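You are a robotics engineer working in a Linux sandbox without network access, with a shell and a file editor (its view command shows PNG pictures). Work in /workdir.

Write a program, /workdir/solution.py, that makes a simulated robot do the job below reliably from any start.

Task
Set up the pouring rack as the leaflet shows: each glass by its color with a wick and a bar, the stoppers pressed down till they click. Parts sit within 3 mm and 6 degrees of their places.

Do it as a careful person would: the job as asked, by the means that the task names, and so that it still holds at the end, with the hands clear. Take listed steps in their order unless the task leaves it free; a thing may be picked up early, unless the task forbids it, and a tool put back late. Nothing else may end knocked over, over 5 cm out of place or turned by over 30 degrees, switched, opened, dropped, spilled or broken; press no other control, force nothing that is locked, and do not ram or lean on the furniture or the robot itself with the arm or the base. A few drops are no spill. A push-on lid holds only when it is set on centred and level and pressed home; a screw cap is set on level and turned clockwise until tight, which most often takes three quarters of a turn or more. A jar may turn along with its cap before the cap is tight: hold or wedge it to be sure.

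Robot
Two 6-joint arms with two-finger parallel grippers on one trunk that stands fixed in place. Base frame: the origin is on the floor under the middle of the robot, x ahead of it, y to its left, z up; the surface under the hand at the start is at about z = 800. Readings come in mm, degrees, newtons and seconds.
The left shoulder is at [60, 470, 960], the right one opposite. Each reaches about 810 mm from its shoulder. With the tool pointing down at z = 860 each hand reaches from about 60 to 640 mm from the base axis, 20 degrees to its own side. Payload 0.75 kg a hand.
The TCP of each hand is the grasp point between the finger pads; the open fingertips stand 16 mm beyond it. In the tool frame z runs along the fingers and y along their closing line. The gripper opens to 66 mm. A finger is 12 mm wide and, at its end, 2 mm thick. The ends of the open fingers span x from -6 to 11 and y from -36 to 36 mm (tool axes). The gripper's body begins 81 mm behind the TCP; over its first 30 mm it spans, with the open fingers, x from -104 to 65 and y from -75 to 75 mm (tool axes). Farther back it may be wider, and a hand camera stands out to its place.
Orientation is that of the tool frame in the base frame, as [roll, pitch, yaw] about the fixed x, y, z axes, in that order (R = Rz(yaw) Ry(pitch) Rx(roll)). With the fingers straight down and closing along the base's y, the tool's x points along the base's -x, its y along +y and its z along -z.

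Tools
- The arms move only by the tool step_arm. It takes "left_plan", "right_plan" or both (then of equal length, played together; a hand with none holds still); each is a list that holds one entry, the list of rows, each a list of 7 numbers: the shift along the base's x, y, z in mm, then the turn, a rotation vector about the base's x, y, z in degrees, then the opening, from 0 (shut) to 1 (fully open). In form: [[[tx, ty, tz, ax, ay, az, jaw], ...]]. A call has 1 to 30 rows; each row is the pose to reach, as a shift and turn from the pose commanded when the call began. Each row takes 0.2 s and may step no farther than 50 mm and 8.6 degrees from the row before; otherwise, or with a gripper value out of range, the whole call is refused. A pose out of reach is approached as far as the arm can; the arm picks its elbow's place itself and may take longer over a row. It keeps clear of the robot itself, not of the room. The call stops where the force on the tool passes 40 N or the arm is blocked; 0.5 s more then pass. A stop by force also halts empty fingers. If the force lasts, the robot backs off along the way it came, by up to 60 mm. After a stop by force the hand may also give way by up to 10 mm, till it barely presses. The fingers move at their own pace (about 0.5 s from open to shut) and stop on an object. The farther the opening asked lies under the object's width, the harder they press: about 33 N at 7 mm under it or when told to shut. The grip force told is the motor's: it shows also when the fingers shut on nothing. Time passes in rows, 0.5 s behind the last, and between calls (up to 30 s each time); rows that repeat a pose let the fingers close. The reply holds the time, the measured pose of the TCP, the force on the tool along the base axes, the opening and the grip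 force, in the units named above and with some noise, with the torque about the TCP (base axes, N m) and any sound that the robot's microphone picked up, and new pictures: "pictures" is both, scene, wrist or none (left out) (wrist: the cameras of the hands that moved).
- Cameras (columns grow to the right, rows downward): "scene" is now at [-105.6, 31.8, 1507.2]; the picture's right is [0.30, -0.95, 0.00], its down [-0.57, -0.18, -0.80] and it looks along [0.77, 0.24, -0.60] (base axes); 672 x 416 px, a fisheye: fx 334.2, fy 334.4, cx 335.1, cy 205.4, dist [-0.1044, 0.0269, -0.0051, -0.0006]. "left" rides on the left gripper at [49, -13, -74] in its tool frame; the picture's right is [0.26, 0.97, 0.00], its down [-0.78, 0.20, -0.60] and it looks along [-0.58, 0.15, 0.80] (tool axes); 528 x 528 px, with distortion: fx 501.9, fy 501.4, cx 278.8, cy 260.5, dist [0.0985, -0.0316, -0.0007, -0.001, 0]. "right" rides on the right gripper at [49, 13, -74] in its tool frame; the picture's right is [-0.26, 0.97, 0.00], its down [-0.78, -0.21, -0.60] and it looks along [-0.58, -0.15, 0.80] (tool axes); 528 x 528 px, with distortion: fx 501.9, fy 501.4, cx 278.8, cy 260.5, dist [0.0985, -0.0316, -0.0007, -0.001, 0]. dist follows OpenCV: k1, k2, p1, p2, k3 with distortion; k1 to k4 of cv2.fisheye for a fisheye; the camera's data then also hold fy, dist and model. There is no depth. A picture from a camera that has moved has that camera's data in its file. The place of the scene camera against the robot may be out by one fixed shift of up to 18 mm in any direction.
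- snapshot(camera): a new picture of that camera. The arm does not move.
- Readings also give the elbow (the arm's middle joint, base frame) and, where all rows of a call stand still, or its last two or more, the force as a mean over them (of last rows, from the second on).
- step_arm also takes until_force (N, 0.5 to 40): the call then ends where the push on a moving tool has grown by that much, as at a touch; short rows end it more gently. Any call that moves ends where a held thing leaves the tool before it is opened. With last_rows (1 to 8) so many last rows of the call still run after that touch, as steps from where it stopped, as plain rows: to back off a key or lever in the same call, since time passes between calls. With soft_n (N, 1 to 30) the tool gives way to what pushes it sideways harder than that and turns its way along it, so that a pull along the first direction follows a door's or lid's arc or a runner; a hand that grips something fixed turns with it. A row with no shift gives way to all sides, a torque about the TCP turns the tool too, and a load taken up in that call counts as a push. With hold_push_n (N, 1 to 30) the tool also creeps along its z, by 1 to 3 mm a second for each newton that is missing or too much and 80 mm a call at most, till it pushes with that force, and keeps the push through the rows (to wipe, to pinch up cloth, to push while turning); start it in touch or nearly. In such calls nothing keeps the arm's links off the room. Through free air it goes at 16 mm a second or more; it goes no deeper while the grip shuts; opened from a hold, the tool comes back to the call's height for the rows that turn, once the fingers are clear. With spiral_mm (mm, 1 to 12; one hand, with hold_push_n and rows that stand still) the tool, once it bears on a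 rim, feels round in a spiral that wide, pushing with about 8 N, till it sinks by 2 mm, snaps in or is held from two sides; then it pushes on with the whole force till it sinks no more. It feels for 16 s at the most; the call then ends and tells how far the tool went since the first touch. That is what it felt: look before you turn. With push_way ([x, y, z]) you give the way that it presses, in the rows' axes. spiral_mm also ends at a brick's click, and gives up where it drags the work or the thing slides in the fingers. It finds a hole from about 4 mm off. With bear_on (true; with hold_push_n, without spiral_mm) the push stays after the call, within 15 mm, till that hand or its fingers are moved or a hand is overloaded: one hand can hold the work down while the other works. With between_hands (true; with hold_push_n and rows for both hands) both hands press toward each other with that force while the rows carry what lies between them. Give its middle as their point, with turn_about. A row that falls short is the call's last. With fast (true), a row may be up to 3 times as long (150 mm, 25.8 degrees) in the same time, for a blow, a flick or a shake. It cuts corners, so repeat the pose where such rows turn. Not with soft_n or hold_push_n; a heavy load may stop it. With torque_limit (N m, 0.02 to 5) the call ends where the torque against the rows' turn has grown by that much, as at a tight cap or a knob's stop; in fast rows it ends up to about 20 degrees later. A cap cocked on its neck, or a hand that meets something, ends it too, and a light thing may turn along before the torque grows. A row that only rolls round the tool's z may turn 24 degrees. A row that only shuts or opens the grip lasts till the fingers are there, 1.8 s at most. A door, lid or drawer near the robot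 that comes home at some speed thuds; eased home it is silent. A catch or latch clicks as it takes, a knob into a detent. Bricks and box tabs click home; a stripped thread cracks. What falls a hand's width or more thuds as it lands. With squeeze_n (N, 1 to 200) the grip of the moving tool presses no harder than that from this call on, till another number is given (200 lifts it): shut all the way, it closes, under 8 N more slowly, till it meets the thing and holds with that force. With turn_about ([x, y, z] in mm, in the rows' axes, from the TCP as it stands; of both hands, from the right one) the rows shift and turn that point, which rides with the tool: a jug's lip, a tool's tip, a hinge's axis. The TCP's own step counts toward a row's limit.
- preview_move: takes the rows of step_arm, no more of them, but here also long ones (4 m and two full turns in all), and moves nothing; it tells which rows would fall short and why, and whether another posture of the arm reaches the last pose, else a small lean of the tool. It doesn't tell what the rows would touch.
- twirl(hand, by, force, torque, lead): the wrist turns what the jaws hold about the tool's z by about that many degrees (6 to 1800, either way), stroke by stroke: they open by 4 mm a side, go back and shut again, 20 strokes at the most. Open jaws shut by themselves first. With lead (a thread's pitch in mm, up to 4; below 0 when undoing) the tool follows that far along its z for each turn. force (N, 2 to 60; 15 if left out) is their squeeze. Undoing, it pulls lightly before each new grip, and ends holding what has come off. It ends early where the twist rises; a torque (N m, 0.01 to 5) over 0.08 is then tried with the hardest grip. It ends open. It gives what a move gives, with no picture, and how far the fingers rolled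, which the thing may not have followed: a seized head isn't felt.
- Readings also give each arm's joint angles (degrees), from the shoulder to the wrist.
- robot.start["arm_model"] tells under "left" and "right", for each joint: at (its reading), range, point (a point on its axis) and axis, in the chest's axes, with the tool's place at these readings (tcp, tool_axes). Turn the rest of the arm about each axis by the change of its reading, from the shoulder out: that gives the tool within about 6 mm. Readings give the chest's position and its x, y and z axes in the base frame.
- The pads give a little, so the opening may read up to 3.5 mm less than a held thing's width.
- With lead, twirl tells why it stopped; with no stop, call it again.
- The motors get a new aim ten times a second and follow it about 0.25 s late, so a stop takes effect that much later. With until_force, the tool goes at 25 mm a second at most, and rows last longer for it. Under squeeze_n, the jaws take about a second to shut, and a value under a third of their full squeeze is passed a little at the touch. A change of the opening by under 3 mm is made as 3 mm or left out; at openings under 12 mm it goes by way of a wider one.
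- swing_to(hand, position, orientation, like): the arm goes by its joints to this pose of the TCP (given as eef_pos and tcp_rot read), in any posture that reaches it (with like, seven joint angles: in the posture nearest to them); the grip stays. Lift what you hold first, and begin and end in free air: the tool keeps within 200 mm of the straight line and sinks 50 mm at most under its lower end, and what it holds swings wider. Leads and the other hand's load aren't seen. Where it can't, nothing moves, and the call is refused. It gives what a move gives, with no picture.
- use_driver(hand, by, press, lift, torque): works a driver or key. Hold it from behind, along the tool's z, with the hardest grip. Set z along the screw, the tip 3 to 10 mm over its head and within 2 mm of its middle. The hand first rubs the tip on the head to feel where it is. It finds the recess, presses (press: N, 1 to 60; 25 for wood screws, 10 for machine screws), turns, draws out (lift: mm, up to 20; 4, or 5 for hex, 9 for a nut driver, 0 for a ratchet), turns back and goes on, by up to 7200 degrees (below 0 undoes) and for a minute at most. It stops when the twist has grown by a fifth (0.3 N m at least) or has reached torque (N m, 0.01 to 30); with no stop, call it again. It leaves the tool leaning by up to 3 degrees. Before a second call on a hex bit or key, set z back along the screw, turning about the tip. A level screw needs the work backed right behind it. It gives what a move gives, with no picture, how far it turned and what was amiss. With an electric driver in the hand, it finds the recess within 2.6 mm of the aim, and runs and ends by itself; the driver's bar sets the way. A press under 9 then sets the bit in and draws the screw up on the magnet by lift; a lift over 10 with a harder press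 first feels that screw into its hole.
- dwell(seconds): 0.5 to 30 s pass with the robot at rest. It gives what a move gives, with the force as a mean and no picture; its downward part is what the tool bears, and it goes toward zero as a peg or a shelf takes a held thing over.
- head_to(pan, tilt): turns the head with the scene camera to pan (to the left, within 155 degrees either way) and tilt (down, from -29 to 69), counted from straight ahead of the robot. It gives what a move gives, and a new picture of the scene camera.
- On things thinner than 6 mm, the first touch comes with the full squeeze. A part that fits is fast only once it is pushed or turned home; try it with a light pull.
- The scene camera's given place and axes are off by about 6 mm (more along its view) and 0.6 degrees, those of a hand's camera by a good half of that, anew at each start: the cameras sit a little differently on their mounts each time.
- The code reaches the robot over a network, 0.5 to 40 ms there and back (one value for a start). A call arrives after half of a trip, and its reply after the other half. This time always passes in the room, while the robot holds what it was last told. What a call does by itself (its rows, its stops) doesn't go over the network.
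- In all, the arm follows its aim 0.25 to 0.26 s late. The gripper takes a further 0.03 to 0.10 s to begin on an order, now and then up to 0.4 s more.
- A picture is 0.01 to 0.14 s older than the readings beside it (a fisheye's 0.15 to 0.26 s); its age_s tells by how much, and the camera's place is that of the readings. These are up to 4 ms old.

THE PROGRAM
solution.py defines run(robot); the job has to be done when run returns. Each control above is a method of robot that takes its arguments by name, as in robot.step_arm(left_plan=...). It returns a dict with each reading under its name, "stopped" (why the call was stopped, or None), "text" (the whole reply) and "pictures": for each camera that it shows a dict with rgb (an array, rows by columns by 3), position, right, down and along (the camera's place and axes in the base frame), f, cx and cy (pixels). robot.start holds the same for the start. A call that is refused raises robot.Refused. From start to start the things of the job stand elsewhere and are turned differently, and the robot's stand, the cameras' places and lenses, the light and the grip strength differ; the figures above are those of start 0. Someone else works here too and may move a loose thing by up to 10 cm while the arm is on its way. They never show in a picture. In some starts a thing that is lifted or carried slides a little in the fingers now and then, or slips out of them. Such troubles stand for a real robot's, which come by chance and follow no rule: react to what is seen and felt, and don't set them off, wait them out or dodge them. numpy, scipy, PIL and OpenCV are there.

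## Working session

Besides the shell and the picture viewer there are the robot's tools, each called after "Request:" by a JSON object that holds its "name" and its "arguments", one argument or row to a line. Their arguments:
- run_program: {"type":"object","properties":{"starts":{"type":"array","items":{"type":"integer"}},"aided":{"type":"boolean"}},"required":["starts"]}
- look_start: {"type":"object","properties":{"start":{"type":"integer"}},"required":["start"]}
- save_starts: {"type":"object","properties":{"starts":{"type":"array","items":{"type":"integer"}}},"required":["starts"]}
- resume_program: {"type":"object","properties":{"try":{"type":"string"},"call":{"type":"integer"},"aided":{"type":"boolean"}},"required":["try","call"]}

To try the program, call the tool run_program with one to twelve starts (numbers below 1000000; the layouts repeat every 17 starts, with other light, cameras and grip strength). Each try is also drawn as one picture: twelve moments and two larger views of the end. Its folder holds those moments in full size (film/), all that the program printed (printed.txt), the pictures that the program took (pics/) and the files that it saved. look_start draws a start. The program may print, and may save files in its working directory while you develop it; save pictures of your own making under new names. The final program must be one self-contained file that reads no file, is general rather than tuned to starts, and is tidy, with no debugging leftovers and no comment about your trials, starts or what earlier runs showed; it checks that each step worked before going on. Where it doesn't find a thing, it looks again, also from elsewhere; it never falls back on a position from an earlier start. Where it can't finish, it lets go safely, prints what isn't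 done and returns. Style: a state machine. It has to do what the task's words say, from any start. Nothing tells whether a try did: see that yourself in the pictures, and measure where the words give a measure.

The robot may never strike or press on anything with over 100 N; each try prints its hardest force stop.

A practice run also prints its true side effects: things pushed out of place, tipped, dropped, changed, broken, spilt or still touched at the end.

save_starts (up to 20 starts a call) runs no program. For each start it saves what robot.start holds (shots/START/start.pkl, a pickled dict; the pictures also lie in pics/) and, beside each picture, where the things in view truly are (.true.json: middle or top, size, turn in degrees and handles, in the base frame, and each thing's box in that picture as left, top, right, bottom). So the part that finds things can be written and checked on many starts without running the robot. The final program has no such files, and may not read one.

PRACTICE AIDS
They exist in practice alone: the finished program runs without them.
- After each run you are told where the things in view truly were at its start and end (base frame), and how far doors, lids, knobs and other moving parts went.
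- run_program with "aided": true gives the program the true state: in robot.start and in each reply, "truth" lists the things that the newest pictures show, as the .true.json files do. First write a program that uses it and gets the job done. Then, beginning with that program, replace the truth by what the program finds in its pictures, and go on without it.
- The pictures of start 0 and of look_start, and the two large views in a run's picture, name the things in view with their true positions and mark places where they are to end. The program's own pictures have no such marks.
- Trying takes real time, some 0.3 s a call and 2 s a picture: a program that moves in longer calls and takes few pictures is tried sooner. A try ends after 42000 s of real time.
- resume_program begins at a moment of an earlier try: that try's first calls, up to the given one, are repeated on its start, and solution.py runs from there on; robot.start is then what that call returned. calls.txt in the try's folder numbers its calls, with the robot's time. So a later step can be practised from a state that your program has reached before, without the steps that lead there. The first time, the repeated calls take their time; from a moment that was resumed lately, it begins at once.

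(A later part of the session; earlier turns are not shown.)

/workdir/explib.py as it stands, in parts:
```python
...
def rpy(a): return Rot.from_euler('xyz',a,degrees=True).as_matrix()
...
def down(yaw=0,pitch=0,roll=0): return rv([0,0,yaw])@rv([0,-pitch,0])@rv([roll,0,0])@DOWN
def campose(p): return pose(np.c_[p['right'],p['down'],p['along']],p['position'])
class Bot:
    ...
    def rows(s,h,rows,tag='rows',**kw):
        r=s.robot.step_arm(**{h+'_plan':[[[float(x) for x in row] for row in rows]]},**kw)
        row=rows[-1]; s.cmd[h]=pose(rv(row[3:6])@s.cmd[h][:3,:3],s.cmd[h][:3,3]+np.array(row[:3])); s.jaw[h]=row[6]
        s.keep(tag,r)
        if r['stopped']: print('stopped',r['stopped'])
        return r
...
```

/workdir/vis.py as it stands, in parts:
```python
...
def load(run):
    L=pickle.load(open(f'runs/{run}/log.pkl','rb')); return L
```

View /workdir/tmp/a.png

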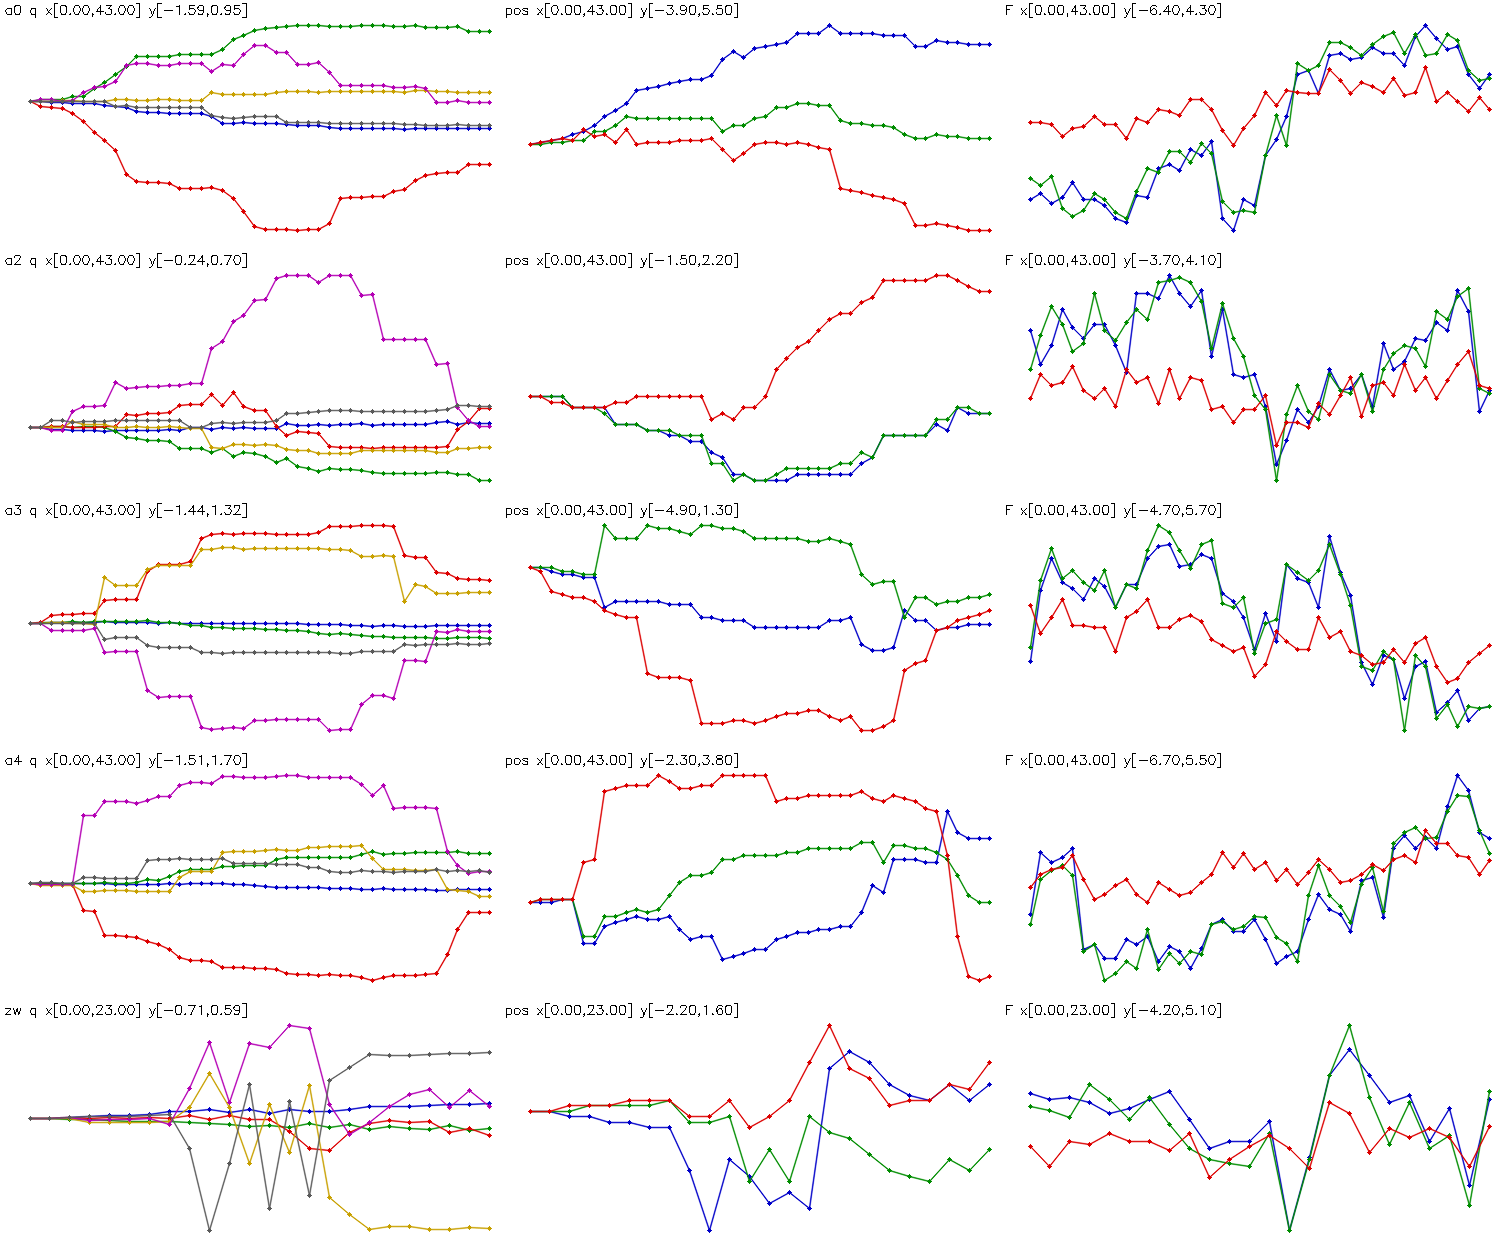

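```bash
cd /workdir; mkdir -p src
cat > src/00_head.py <<'EOF'
"""Sets up the votive pouring rack as its leaflet shows.

A state machine (class Job, at the end) calibrates both arms on pictures of the rack, finds the
parts, and then takes the leaflet's steps in their order: glasses, wicks, bars, stoppers, marker.
Every part is located by fitting its outline to hand-camera pictures: where it lies, in the
fingers, and again where it was put. Lengths are in mm, angles in degrees, poses are 4 x 4.
"""
import cv2
import numpy as np
from numpy.linalg import inv, norm
from scipy.spatial.transform import Rotation

EOF
cat > src/10_geometry.py <<'EOF'

# ---------------------------------------------------------------------------------- geometry

X, Y, Z = np.eye(3)


def rot(vector):
    """Rotation matrices of rotation vectors."""
    vector = np.asarray(vector, float)
    matrices = Rotation.from_rotvec(vector.reshape(-1, 3), degrees=True).as_matrix()
    return matrices.reshape(vector.shape[:-1] + (3, 3))


def about(axis, angle):
    return rot(np.multiply.outer(angle, axis))


def rotvec(R):
    return Rotation.from_matrix(R.reshape(-1, 3, 3)).as_rotvec(degrees=True).reshape(R.shape[:-1])


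def pose(p=(0, 0, 0), R=np.eye(3)):
    p = np.asarray(p, float)
    T = np.zeros(np.broadcast_shapes(p.shape[:-1], R.shape[:-2]) + (4, 4))
    T[..., :3, :3], T[..., :3, 3], T[..., 3, 3] = R, p, 1
    return T


def upright(p, yaw=0.0):
    return pose(p, about(Z, yaw))


def twist(x):
    """The pose of a shift x[:3] and a turn x[3:]."""
    return pose(x[..., :3], rot(x[..., 3:]))


def untwist(T):
    return np.concatenate([T[..., :3, 3], rotvec(T[..., :3, :3])], -1)


def shifted(T, by):
    return pose(by) @ T


def apply(T, points):
    """Points (n, 3) in the frames T (..., 4, 4)."""
    return points @ np.swapaxes(T[..., :3, :3], -1, -2) + T[..., None, :3, 3]


def unit(v):
    return v / np.maximum(norm(v, axis=-1, keepdims=True), 1e-9)


def wrap(angle, period=360.0):
    return (angle + period / 2) % period - period / 2


def heading(v):
    return np.degrees(np.arctan2(v[..., 1], v[..., 0]))


def tilt(T):
    return np.degrees(np.arccos(np.clip(T[..., 2, 2], -1, 1)))


def pointing(azimuth, lean):
    """Tool axes with the camera toward `azimuth` and the fingers leaning that way from straight down."""
    return about(Z, azimuth) @ about(Y, -np.asarray(lean, float)) @ np.diag([1.0, -1.0, -1.0])


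def line(start, end, step=12.0):
    """Poses from start (left out) to end."""
    shift, turn = end[:3, 3] - start[:3, 3], rotvec(end[:3, :3] @ start[:3, :3].T)
    count = int(max(norm(shift) / step, norm(turn) / 5)) + 1
    part = np.arange(1, count + 1)[:, None] / count
    return pose(start[:3, 3] + part * shift, rot(part * turn) @ start[:3, :3])

EOF
cat > src/20_arm.py <<'EOF'

# -------------------------------------------------------------------------------------- arms

FULL_OPENING = 66.0


class Kinematics:
    """An arm as its motors read it. With all joints at zero it points straight up."""

    def __init__(self, model, chest):
        points = np.array(model["point"]) + chest
        self.shoulder = points[1]
        upper = points[3] - points[1]
        self.upper = norm(upper)
        self.crank = np.degrees(np.arctan2(norm(upper[:2]), upper[2])) - model["at"][1]
        self.fore = norm(points[5] - points[3])
        self.hand = norm(np.array(model["tcp"]) + chest - points[5])

    def frames(self, q):
        """Joint axes, elbow, wrist and tool pose."""
        waist = about(Z, q[..., 0])
        fore = waist @ about(Y, q[..., 1] + q[..., 2])
        rolled = fore @ about(Z, q[..., 3])
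        tool = rolled @ about(Y, q[..., 4]) @ about(Z, q[..., 5])
        elbow = self.shoulder + self.upper * (waist @ about(Y, q[..., 1] + self.crank))[..., 2]
        wrist = elbow + self.fore * fore[..., 2]
        axes = np.stack([waist[..., 2], waist[..., 1], waist[..., 1],
                         fore[..., 2], rolled[..., 1], tool[..., 2]], -2)
        return axes, elbow, wrist, pose(wrist + self.hand * tool[..., 2], tool)

    def forward(self, q):
        return self.frames(q)[3]

    def inverse(self, T):
        """Joints for tool poses; beyond its reach the arm comes out stretched."""
        d = T[..., :3, 3] - self.hand * T[..., :3, 2] - self.shoulder
        out, up = norm(d[..., :2], axis=-1), d[..., 2]
        cosine = (out ** 2 + up ** 2 - self.upper ** 2 - self.fore ** 2) / (2 * self.upper * self.fore)
        bend = np.arccos(np.clip(cosine, -1, 1))
        raised = np.arctan2(out, up) - np.arctan2(self.fore * np.sin(bend), self.upper + self.fore * np.cos(bend))
        waist, shoulder, elbow = heading(d), np.degrees(raised) - self.crank, np.degrees(bend) + self.crank
        M = np.swapaxes(about(Z, waist) @ about(Y, shoulder + elbow), -1, -2) @ T[..., :3, :3]
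        return np.stack([waist, shoulder, elbow, heading(M[..., :2, 2]), tilt(M),
                         np.degrees(np.arctan2(M[..., 2, 1], -M[..., 2, 0]))], -1)

    def gravity(self, q):
        """Rough torques (N m) of the arm's weight about its joints."""
        axes, elbow, wrist, tool = self.frames(q)
        masses = [(1, 0.8, 0.3 * self.shoulder + 0.7 * elbow), (2, 0.63, 0.45 * elbow + 0.55 * wrist),
                  (5, 0.72, apply(tool, np.array([[-12.0, 0, -115]]))[..., 0, :])]
        pivots = [self.shoulder, self.shoulder, elbow, wrist, wrist, wrist]
        torques = np.zeros(q.shape)
        for last, mass, centre in masses:
            for j in range(1, last + 1):
                moment = np.cross(centre - pivots[j], -9.81e-3 * mass * Z)
                torques[..., j] += (axes[..., j, :] * moment).sum(-1)
        return torques


class Calibration:
    """Where the tool and its camera truly are, learnt from pictures of the rack.

    The parameters are the arm's stand (6), joint offsets (6), give per N m (6) and camera mount (6).
    """

    SPREAD = np.array([12, 12, 3, .3, .3, 1.5, .1, 2, 2, 2, 2, 2,
                       .01, .15, .2, .5, .5, .01, 3, 3, 3, .35, .35, .35])
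    UNEXPLAINED = np.diag([.2, .2, .2, .05, .05, .05]) ** 2

    def __init__(self, kinematics, mount):
        self.kin, self.nominal_mount = kinematics, mount
        self.params = np.zeros(24)
        self.sightings = []

    def stand(self, params):
        return pose(self.kin.shoulder) @ twist(params[..., :6]) @ pose(-self.kin.shoulder)

    def flex(self, q, params):
        return params[..., 6:12] + params[..., 12:18] * self.kin.gravity(q)

    def tool(self, q, params=None):
        params = self.params if params is None else params
        return self.stand(params) @ self.kin.forward(q + self.flex(q, params))

    def mount(self, params=None):
        return self.nominal_mount @ twist((self.params if params is None else params)[..., 18:])

    def joints(self, T):
        """The readings at which the tool truly is at T."""
        q = self.kin.inverse(inv(self.stand(self.params)) @ T)
        return q - self.flex(q - self.params[6:12], self.params)

    def add(self, q, camera, covariance):
        """Learns from a camera pose, with its covariance in its own axes, that was seen at the readings q."""
        self.sightings.append((q, inv(camera), inv(np.linalg.cholesky(covariance + self.UNEXPLAINED))))
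        q, seen, weight = (np.array(column) for column in zip(*self.sightings))
        for _ in range(3):
            trials = (self.params + np.vstack([np.zeros(24), 1e-3 * np.eye(24)]))[:, None]
            errors = untwist(seen @ self.tool(q, trials) @ self.mount(trials))
            errors = np.einsum("nij,tnj->tni", weight, errors)
            errors *= (1 + (errors[0] ** 2).sum(-1, keepdims=True) / 25) ** -0.5
            slope = (errors[1:] - errors[0]).reshape(24, -1) / 1e-3
            normal = slope @ slope.T + np.diag(self.SPREAD ** -2)
            self.params = self.params - np.linalg.solve(
                normal, slope @ errors[0].ravel() + self.params * self.SPREAD ** -2)

EOF
cat > build.py <<'EOF'
"""python3 build.py [extra.py ...]  -> solution.py (src/* + extras); also writes lib.py (src/* only)"""
import glob,sys
src=''.join(open(f).read() for f in sorted(glob.glob('src/*.py'))).rstrip()+'\n'
open('lib.py','w').write(src)
open('solution.py','w').write(src+''.join('\n\n'+open(f).read() for f in sys.argv[1:]))
EOF
python3 build.py; cat > tmp/an5.py <<'EOF'
import sys,pickle; sys.path.insert(0,'.')
from lib import *
from explib import rpy,campose
np.set_printoptions(suppress=True,linewidth=200,precision=3)
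for s in (0,3,15):
  st=pickle.load(open(f'shots/{s}/start.pkl','rb'))
  for h in('left','right'):
    K=Kinematics(st['arm_model'][h],np.array([0,0,960.])); T=pose(st[h+'_eef_pos'],rpy(st[h+'_tcp_rot']))
    q=K.inverse(T); print(h,K.upper.round(2),round(K.crank,2),K.fore.round(2),K.hand.round(2),q,st[h+'_joint angles'],np.abs(K.forward(q)-T).max().round(4),untwist(inv(T)@campose(st['pictures'][h])))
L=pickle.load(open('runs/005_start15/log.pkl','rb'))
for h in('left','right'):
    K=Kinematics(L[0][1]['arm_model'][h],np.array([0,0,960.])); rows=[]; prev=None
    for i,(t,r,c) in enumerate(L):
        if t in('cal',) and h in r['pictures']:
            X0=inv(pose(L[0][1][h+'_eef_pos'],rpy(L[0][1][h+'_tcp_rot'])))@campose(L[0][1]['pictures'][h])
            q=K.inverse(campose(r['pictures'][h])@inv(X0)); a=K.inverse(c[h])
            if prev is not None: rows.append((q-a,a-prev,K.gravity(q)))
            prev=a
    E,D,G=(np.array(x) for x in zip(*rows))
    for j in range(6):
        m=np.abs(D[:,j])>4; s=np.sign(D[m,j]); A=np.c_[G[m,j],-s,-s*np.abs(G[m,j])]
        x=np.linalg.solve(A.T@A+.01*np.eye(3),A.T@E[m,j]); print(h,j,x,'rms',np.std(E[m,j]-A@x).round(2),'G',G[:,j].min().round(2),G[:,j].max().round(2))
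EOF
python3 tmp/an5.py
```

```text
left 305.9 11.22 300.02 199.74 [-51.481  14.516  78.971   0.015  87.654 -51.376] [51.5, 14.6, 0.0, 78.9, 0.0, 87.7, 51.3] 0.0 [ 47.68  -12.124 -73.823 -31.174 -23.976  72.404]
right 305.88 11.23 300.01 199.74 [60.335 14.417 69.719  0.158 96.993 60.047] [60.3, 14.4, 0.0, 69.7, 0.2, 97.0, 59.9] 0.0 [ 47.232  12.386 -73.732 -25.682 -33.392 100.706]
left 305.89 11.23 299.99 199.75 [-42.048  13.263  81.011  -0.004  86.93  -41.841] [42.0, 13.3, 0.0, 81.0, 0.0, 87.0, 41.8] 0.0 [ 48.311 -14.233 -73.956 -31.309 -23.923  72.461]
right 305.83 11.22 300.01 199.74 [60.663 17.392 64.091 -0.109 99.72  60.441] [60.6, 17.4, 0.0, 64.1, 0.0, 99.7, 60.3] 0.0 [ 49.795  12.063 -73.513 -25.824 -33.247 100.81 ]
left 305.85 11.23 299.99 199.75 [-52.236  18.245  73.792  -0.015  89.244 -52.029] [52.2, 18.2, 0.0, 73.9, 0.1, 89.2, 52.0] 0.0 [ 49.786 -12.88  -74.048 -31.054 -24.015  72.379]
right 305.82 11.23 299.95 199.75 [50.652  9.828 81.738  0.044 89.637 50.445] [50.6, 9.9, 0.0, 81.7, 0.0, 89.7, 50.4] 0.0 [ 48.678  13.911 -73.655 -25.582 -33.422 100.703]
left 0 [0.    0.118 0.   ] rms 0.2 G 0.0 0.0
left 1 [0.186 0.562 0.034] rms 0.3 G 4.21 8.19
left 2 [ 0.096 -3.814  1.393] rms 0.59 G 3.06 3.28
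left 3 [ 1.021  0.38  -0.648] rms 0.18 G -0.23 0.22
left 4 [-0.065  0.058  1.967] rms 0.37 G -0.01 0.28
left 5 [ 1.529  0.473 -0.462] rms 0.23 G -0.02 0.02
right 0 [0.    0.218 0.   ] rms 0.22 G 0.0 0.0
right 1 [ 0.143  1.169 -0.03 ] rms 0.29 G 3.7 7.99
right 2 [ 0.261  2.696 -0.57 ] rms 0.67 G 3.0 3.21
right 3 [-0.006  0.3    0.126] rms 0.16 G -0.25 0.19
right 4 [-0.015  0.358  0.145] rms 0.45 G -0.09 0.21
right 5 [1.344 0.482 0.331] rms 0.2 G -0.02 0.02
```

```bash
cd /workdir && ls && cat src/00_head.py src/10_geometry.py src/20_arm.py
```

```text
build.py
exp.py
explib.py
kin.py
lib.py
mont.py
pics
plot.py
rackfit.py
runs
shots
solution.py
src
start0
tmp
vis.py
Aim noise: any commanded rotation scatters wrist joints ~0.5deg (1mm at TCP); pure translations scatter ~0.4mm; zero rows change nothing. Needs ~1s to settle (waist slow). -> fine approach by pure translation + feedback.
Real time ~0.8 x sim time (0.6 s per short call). Use aided=true for experiments (keeps tally clean).
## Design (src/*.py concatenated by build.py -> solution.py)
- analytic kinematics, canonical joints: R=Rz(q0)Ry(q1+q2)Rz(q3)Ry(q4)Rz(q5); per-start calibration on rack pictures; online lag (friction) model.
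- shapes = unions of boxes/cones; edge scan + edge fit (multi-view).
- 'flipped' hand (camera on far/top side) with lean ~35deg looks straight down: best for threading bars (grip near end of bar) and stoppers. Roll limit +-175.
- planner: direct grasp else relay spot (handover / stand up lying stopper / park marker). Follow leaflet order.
"""Sets up the votive pouring rack as its leaflet shows.

A state machine (class Job, at the end) calibrates both arms on pictures of the rack, finds the
parts, and then takes the leaflet's steps in their order: glasses, wicks, bars, stoppers, marker.
Every part is located by fitting its outline to hand-camera pictures: where it lies, in the
fingers, and again where it was put. Lengths are in mm, angles in degrees, poses are 4 x 4.
"""
import cv2
import numpy as np
from numpy.linalg import inv, norm
from scipy.spatial.transform import Rotation


# ---------------------------------------------------------------------------------- geometry

X, Y, Z = np.eye(3)


def rot(vector):
    """Rotation matrices of rotation vectors."""
    vector = np.asarray(vector, float)
    matrices = Rotation.from_rotvec(vector.reshape(-1, 3), degrees=True).as_matrix()
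    return matrices.reshape(vector.shape[:-1] + (3, 3))


def about(axis, angle):
    return rot(np.multiply.outer(angle, axis))


def rotvec(R):
    return Rotation.from_matrix(R.reshape(-1, 3, 3)).as_rotvec(degrees=True).reshape(R.shape[:-1])


def pose(p=(0, 0, 0), R=np.eye(3)):
    p = np.asarray(p, float)
    T = np.zeros(np.broadcast_shapes(p.shape[:-1], R.shape[:-2]) + (4, 4))
    T[..., :3, :3], T[..., :3, 3], T[..., 3, 3] = R, p, 1
    return T


def upright(p, yaw=0.0):
    return pose(p, about(Z, yaw))


def twist(x):
    """The pose of a shift x[:3] and a turn x[3:]."""
    return pose(x[..., :3], rot(x[..., 3:]))


def untwist(T):
    return np.concatenate([T[..., :3, 3], rotvec(T[..., :3, :3])], -1)


def shifted(T, by):
    return pose(by) @ T


def apply(T, points):
    """Points (n, 3) in the frames T (..., 4, 4)."""
    return points @ np.swapaxes(T[..., :3, :3], -1, -2) + T[..., None, :3, 3]


def unit(v):
    return v / np.maximum(norm(v, axis=-1, keepdims=True), 1e-9)


def wrap(angle, period=360.0):
    return (angle + period / 2) % period - period / 2


def heading(v):
    return np.degrees(np.arctan2(v[..., 1], v[..., 0]))


def tilt(T):
    return np.degrees(np.arccos(np.clip(T[..., 2, 2], -1, 1)))


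def pointing(azimuth, lean):
    """Tool axes with the camera toward `azimuth` and the fingers leaning that way from straight down."""
    return about(Z, azimuth) @ about(Y, -np.asarray(lean, float)) @ np.diag([1.0, -1.0, -1.0])


def line(start, end, step=12.0):
    """Poses from start (left out) to end."""
    shift, turn = end[:3, 3] - start[:3, 3], rotvec(end[:3, :3] @ start[:3, :3].T)
    count = int(max(norm(shift) / step, norm(turn) / 5)) + 1
    part = np.arange(1, count + 1)[:, None] / count
    return pose(start[:3, 3] + part * shift, rot(part * turn) @ start[:3, :3])


# -------------------------------------------------------------------------------------- arms

FULL_OPENING = 66.0


class Kinematics:
    """An arm as its motors read it. With all joints at zero it points straight up."""

    def __init__(self, model, chest):
        points = np.array(model["point"]) + chest
        self.shoulder = points[1]
        upper = points[3] - points[1]
        self.upper = norm(upper)
        self.crank = np.degrees(np.arctan2(norm(upper[:2]), upper[2])) - model["at"][1]
        self.fore = norm(points[5] - points[3])
        self.hand = norm(np.array(model["tcp"]) + chest - points[5])

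    def frames(self, q):
        """Joint axes, elbow, wrist and tool pose."""
        waist = about(Z, q[..., 0])
        fore = waist @ about(Y, q[..., 1] + q[..., 2])
        rolled = fore @ about(Z, q[..., 3])
        tool = rolled @ about(Y, q[..., 4]) @ about(Z, q[..., 5])
        elbow = self.shoulder + self.upper * (waist @ about(Y, q[..., 1] + self.crank))[..., 2]
        wrist = elbow + self.fore * fore[..., 2]
        axes = np.stack([waist[..., 2], waist[..., 1], waist[..., 1],
                         fore[..., 2], rolled[..., 1], tool[..., 2]], -2)
        return axes, elbow, wrist, pose(wrist + self.hand * tool[..., 2], tool)

    def forward(self, q):
        return self.frames(q)[3]

    def inverse(self, T):
        """Joints for tool poses; beyond its reach the arm comes out stretched."""
        d = T[..., :3, 3] - self.hand * T[..., :3, 2] - self.shoulder
        out, up = norm(d[..., :2], axis=-1), d[..., 2]
        cosine = (out ** 2 + up ** 2 - self.upper ** 2 - self.fore ** 2) / (2 * self.upper * self.fore)
        bend = np.arccos(np.clip(cosine, -1, 1))
        raised = np.arctan2(out, up) - np.arctan2(self.fore * np.sin(bend), self.upper + self.fore * np.cos(bend))
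        waist, shoulder, elbow = heading(d), np.degrees(raised) - self.crank, np.degrees(bend) + self.crank
        M = np.swapaxes(about(Z, waist) @ about(Y, shoulder + elbow), -1, -2) @ T[..., :3, :3]
        return np.stack([waist, shoulder, elbow, heading(M[..., :2, 2]), tilt(M),
                         np.degrees(np.arctan2(M[..., 2, 1], -M[..., 2, 0]))], -1)

    def gravity(self, q):
        """Rough torques (N m) of the arm's weight about its joints."""
        axes, elbow, wrist, tool = self.frames(q)
        masses = [(1, 0.8, 0.3 * self.shoulder + 0.7 * elbow), (2, 0.63, 0.45 * elbow + 0.55 * wrist),
                  (5, 0.72, apply(tool, np.array([[-12.0, 0, -115]]))[..., 0, :])]
        pivots = [self.shoulder, self.shoulder, elbow, wrist, wrist, wrist]
        torques = np.zeros(q.shape)
        for last, mass, centre in masses:
            for j in range(1, last + 1):
                moment = np.cross(centre - pivots[j], -9.81e-3 * mass * Z)
                torques[..., j] += (axes[..., j, :] * moment).sum(-1)
        return torques


class Calibration:
    """Where the tool and its camera truly are, learnt from pictures of the rack.

    The parameters are the arm's stand (6), joint offsets (6), give per N m (6) and camera mount (6).
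    """

    SPREAD = np.array([12, 12, 3, .3, .3, 1.5, .1, 2, 2, 2, 2, 2,
                       .01, .15, .2, .5, .5, .01, 3, 3, 3, .35, .35, .35])
    UNEXPLAINED = np.diag([.2, .2, .2, .05, .05, .05]) ** 2

    def __init__(self, kinematics, mount):
        self.kin, self.nominal_mount = kinematics, mount
        self.params = np.zeros(24)
        self.sightings = []

    def stand(self, params):
        return pose(self.kin.shoulder) @ twist(params[..., :6]) @ pose(-self.kin.shoulder)

    def flex(self, q, params):
        return params[..., 6:12] + params[..., 12:18] * self.kin.gravity(q)

    def tool(self, q, params=None):
        params = self.params if params is None else params
        return self.stand(params) @ self.kin.forward(q + self.flex(q, params))

    def mount(self, params=None):
        return self.nominal_mount @ twist((self.params if params is None else params)[..., 18:])

    def joints(self, T):
        """The readings at which the tool truly is at T."""
        q = self.kin.inverse(inv(self.stand(self.params)) @ T)
        return q - self.flex(q - self.params[6:12], self.params)

    def add(self, q, camera, covariance):
        """Learns from a camera pose, with its covariance in its own axes, that was seen at the readings q."""
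        self.sightings.append((q, inv(camera), inv(np.linalg.cholesky(covariance + self.UNEXPLAINED))))
        q, seen, weight = (np.array(column) for column in zip(*self.sightings))
        for _ in range(3):
            trials = (self.params + np.vstack([np.zeros(24), 1e-3 * np.eye(24)]))[:, None]
            errors = untwist(seen @ self.tool(q, trials) @ self.mount(trials))
            errors = np.einsum("nij,tnj->tni", weight, errors)
            errors *= (1 + (errors[0] ** 2).sum(-1, keepdims=True) / 25) ** -0.5
            slope = (errors[1:] - errors[0]).reshape(24, -1) / 1e-3
            normal = slope @ slope.T + np.diag(self.SPREAD ** -2)
            self.params = self.params - np.linalg.solve(
                normal, slope @ errors[0].ravel() + self.params * self.SPREAD ** -2)
```

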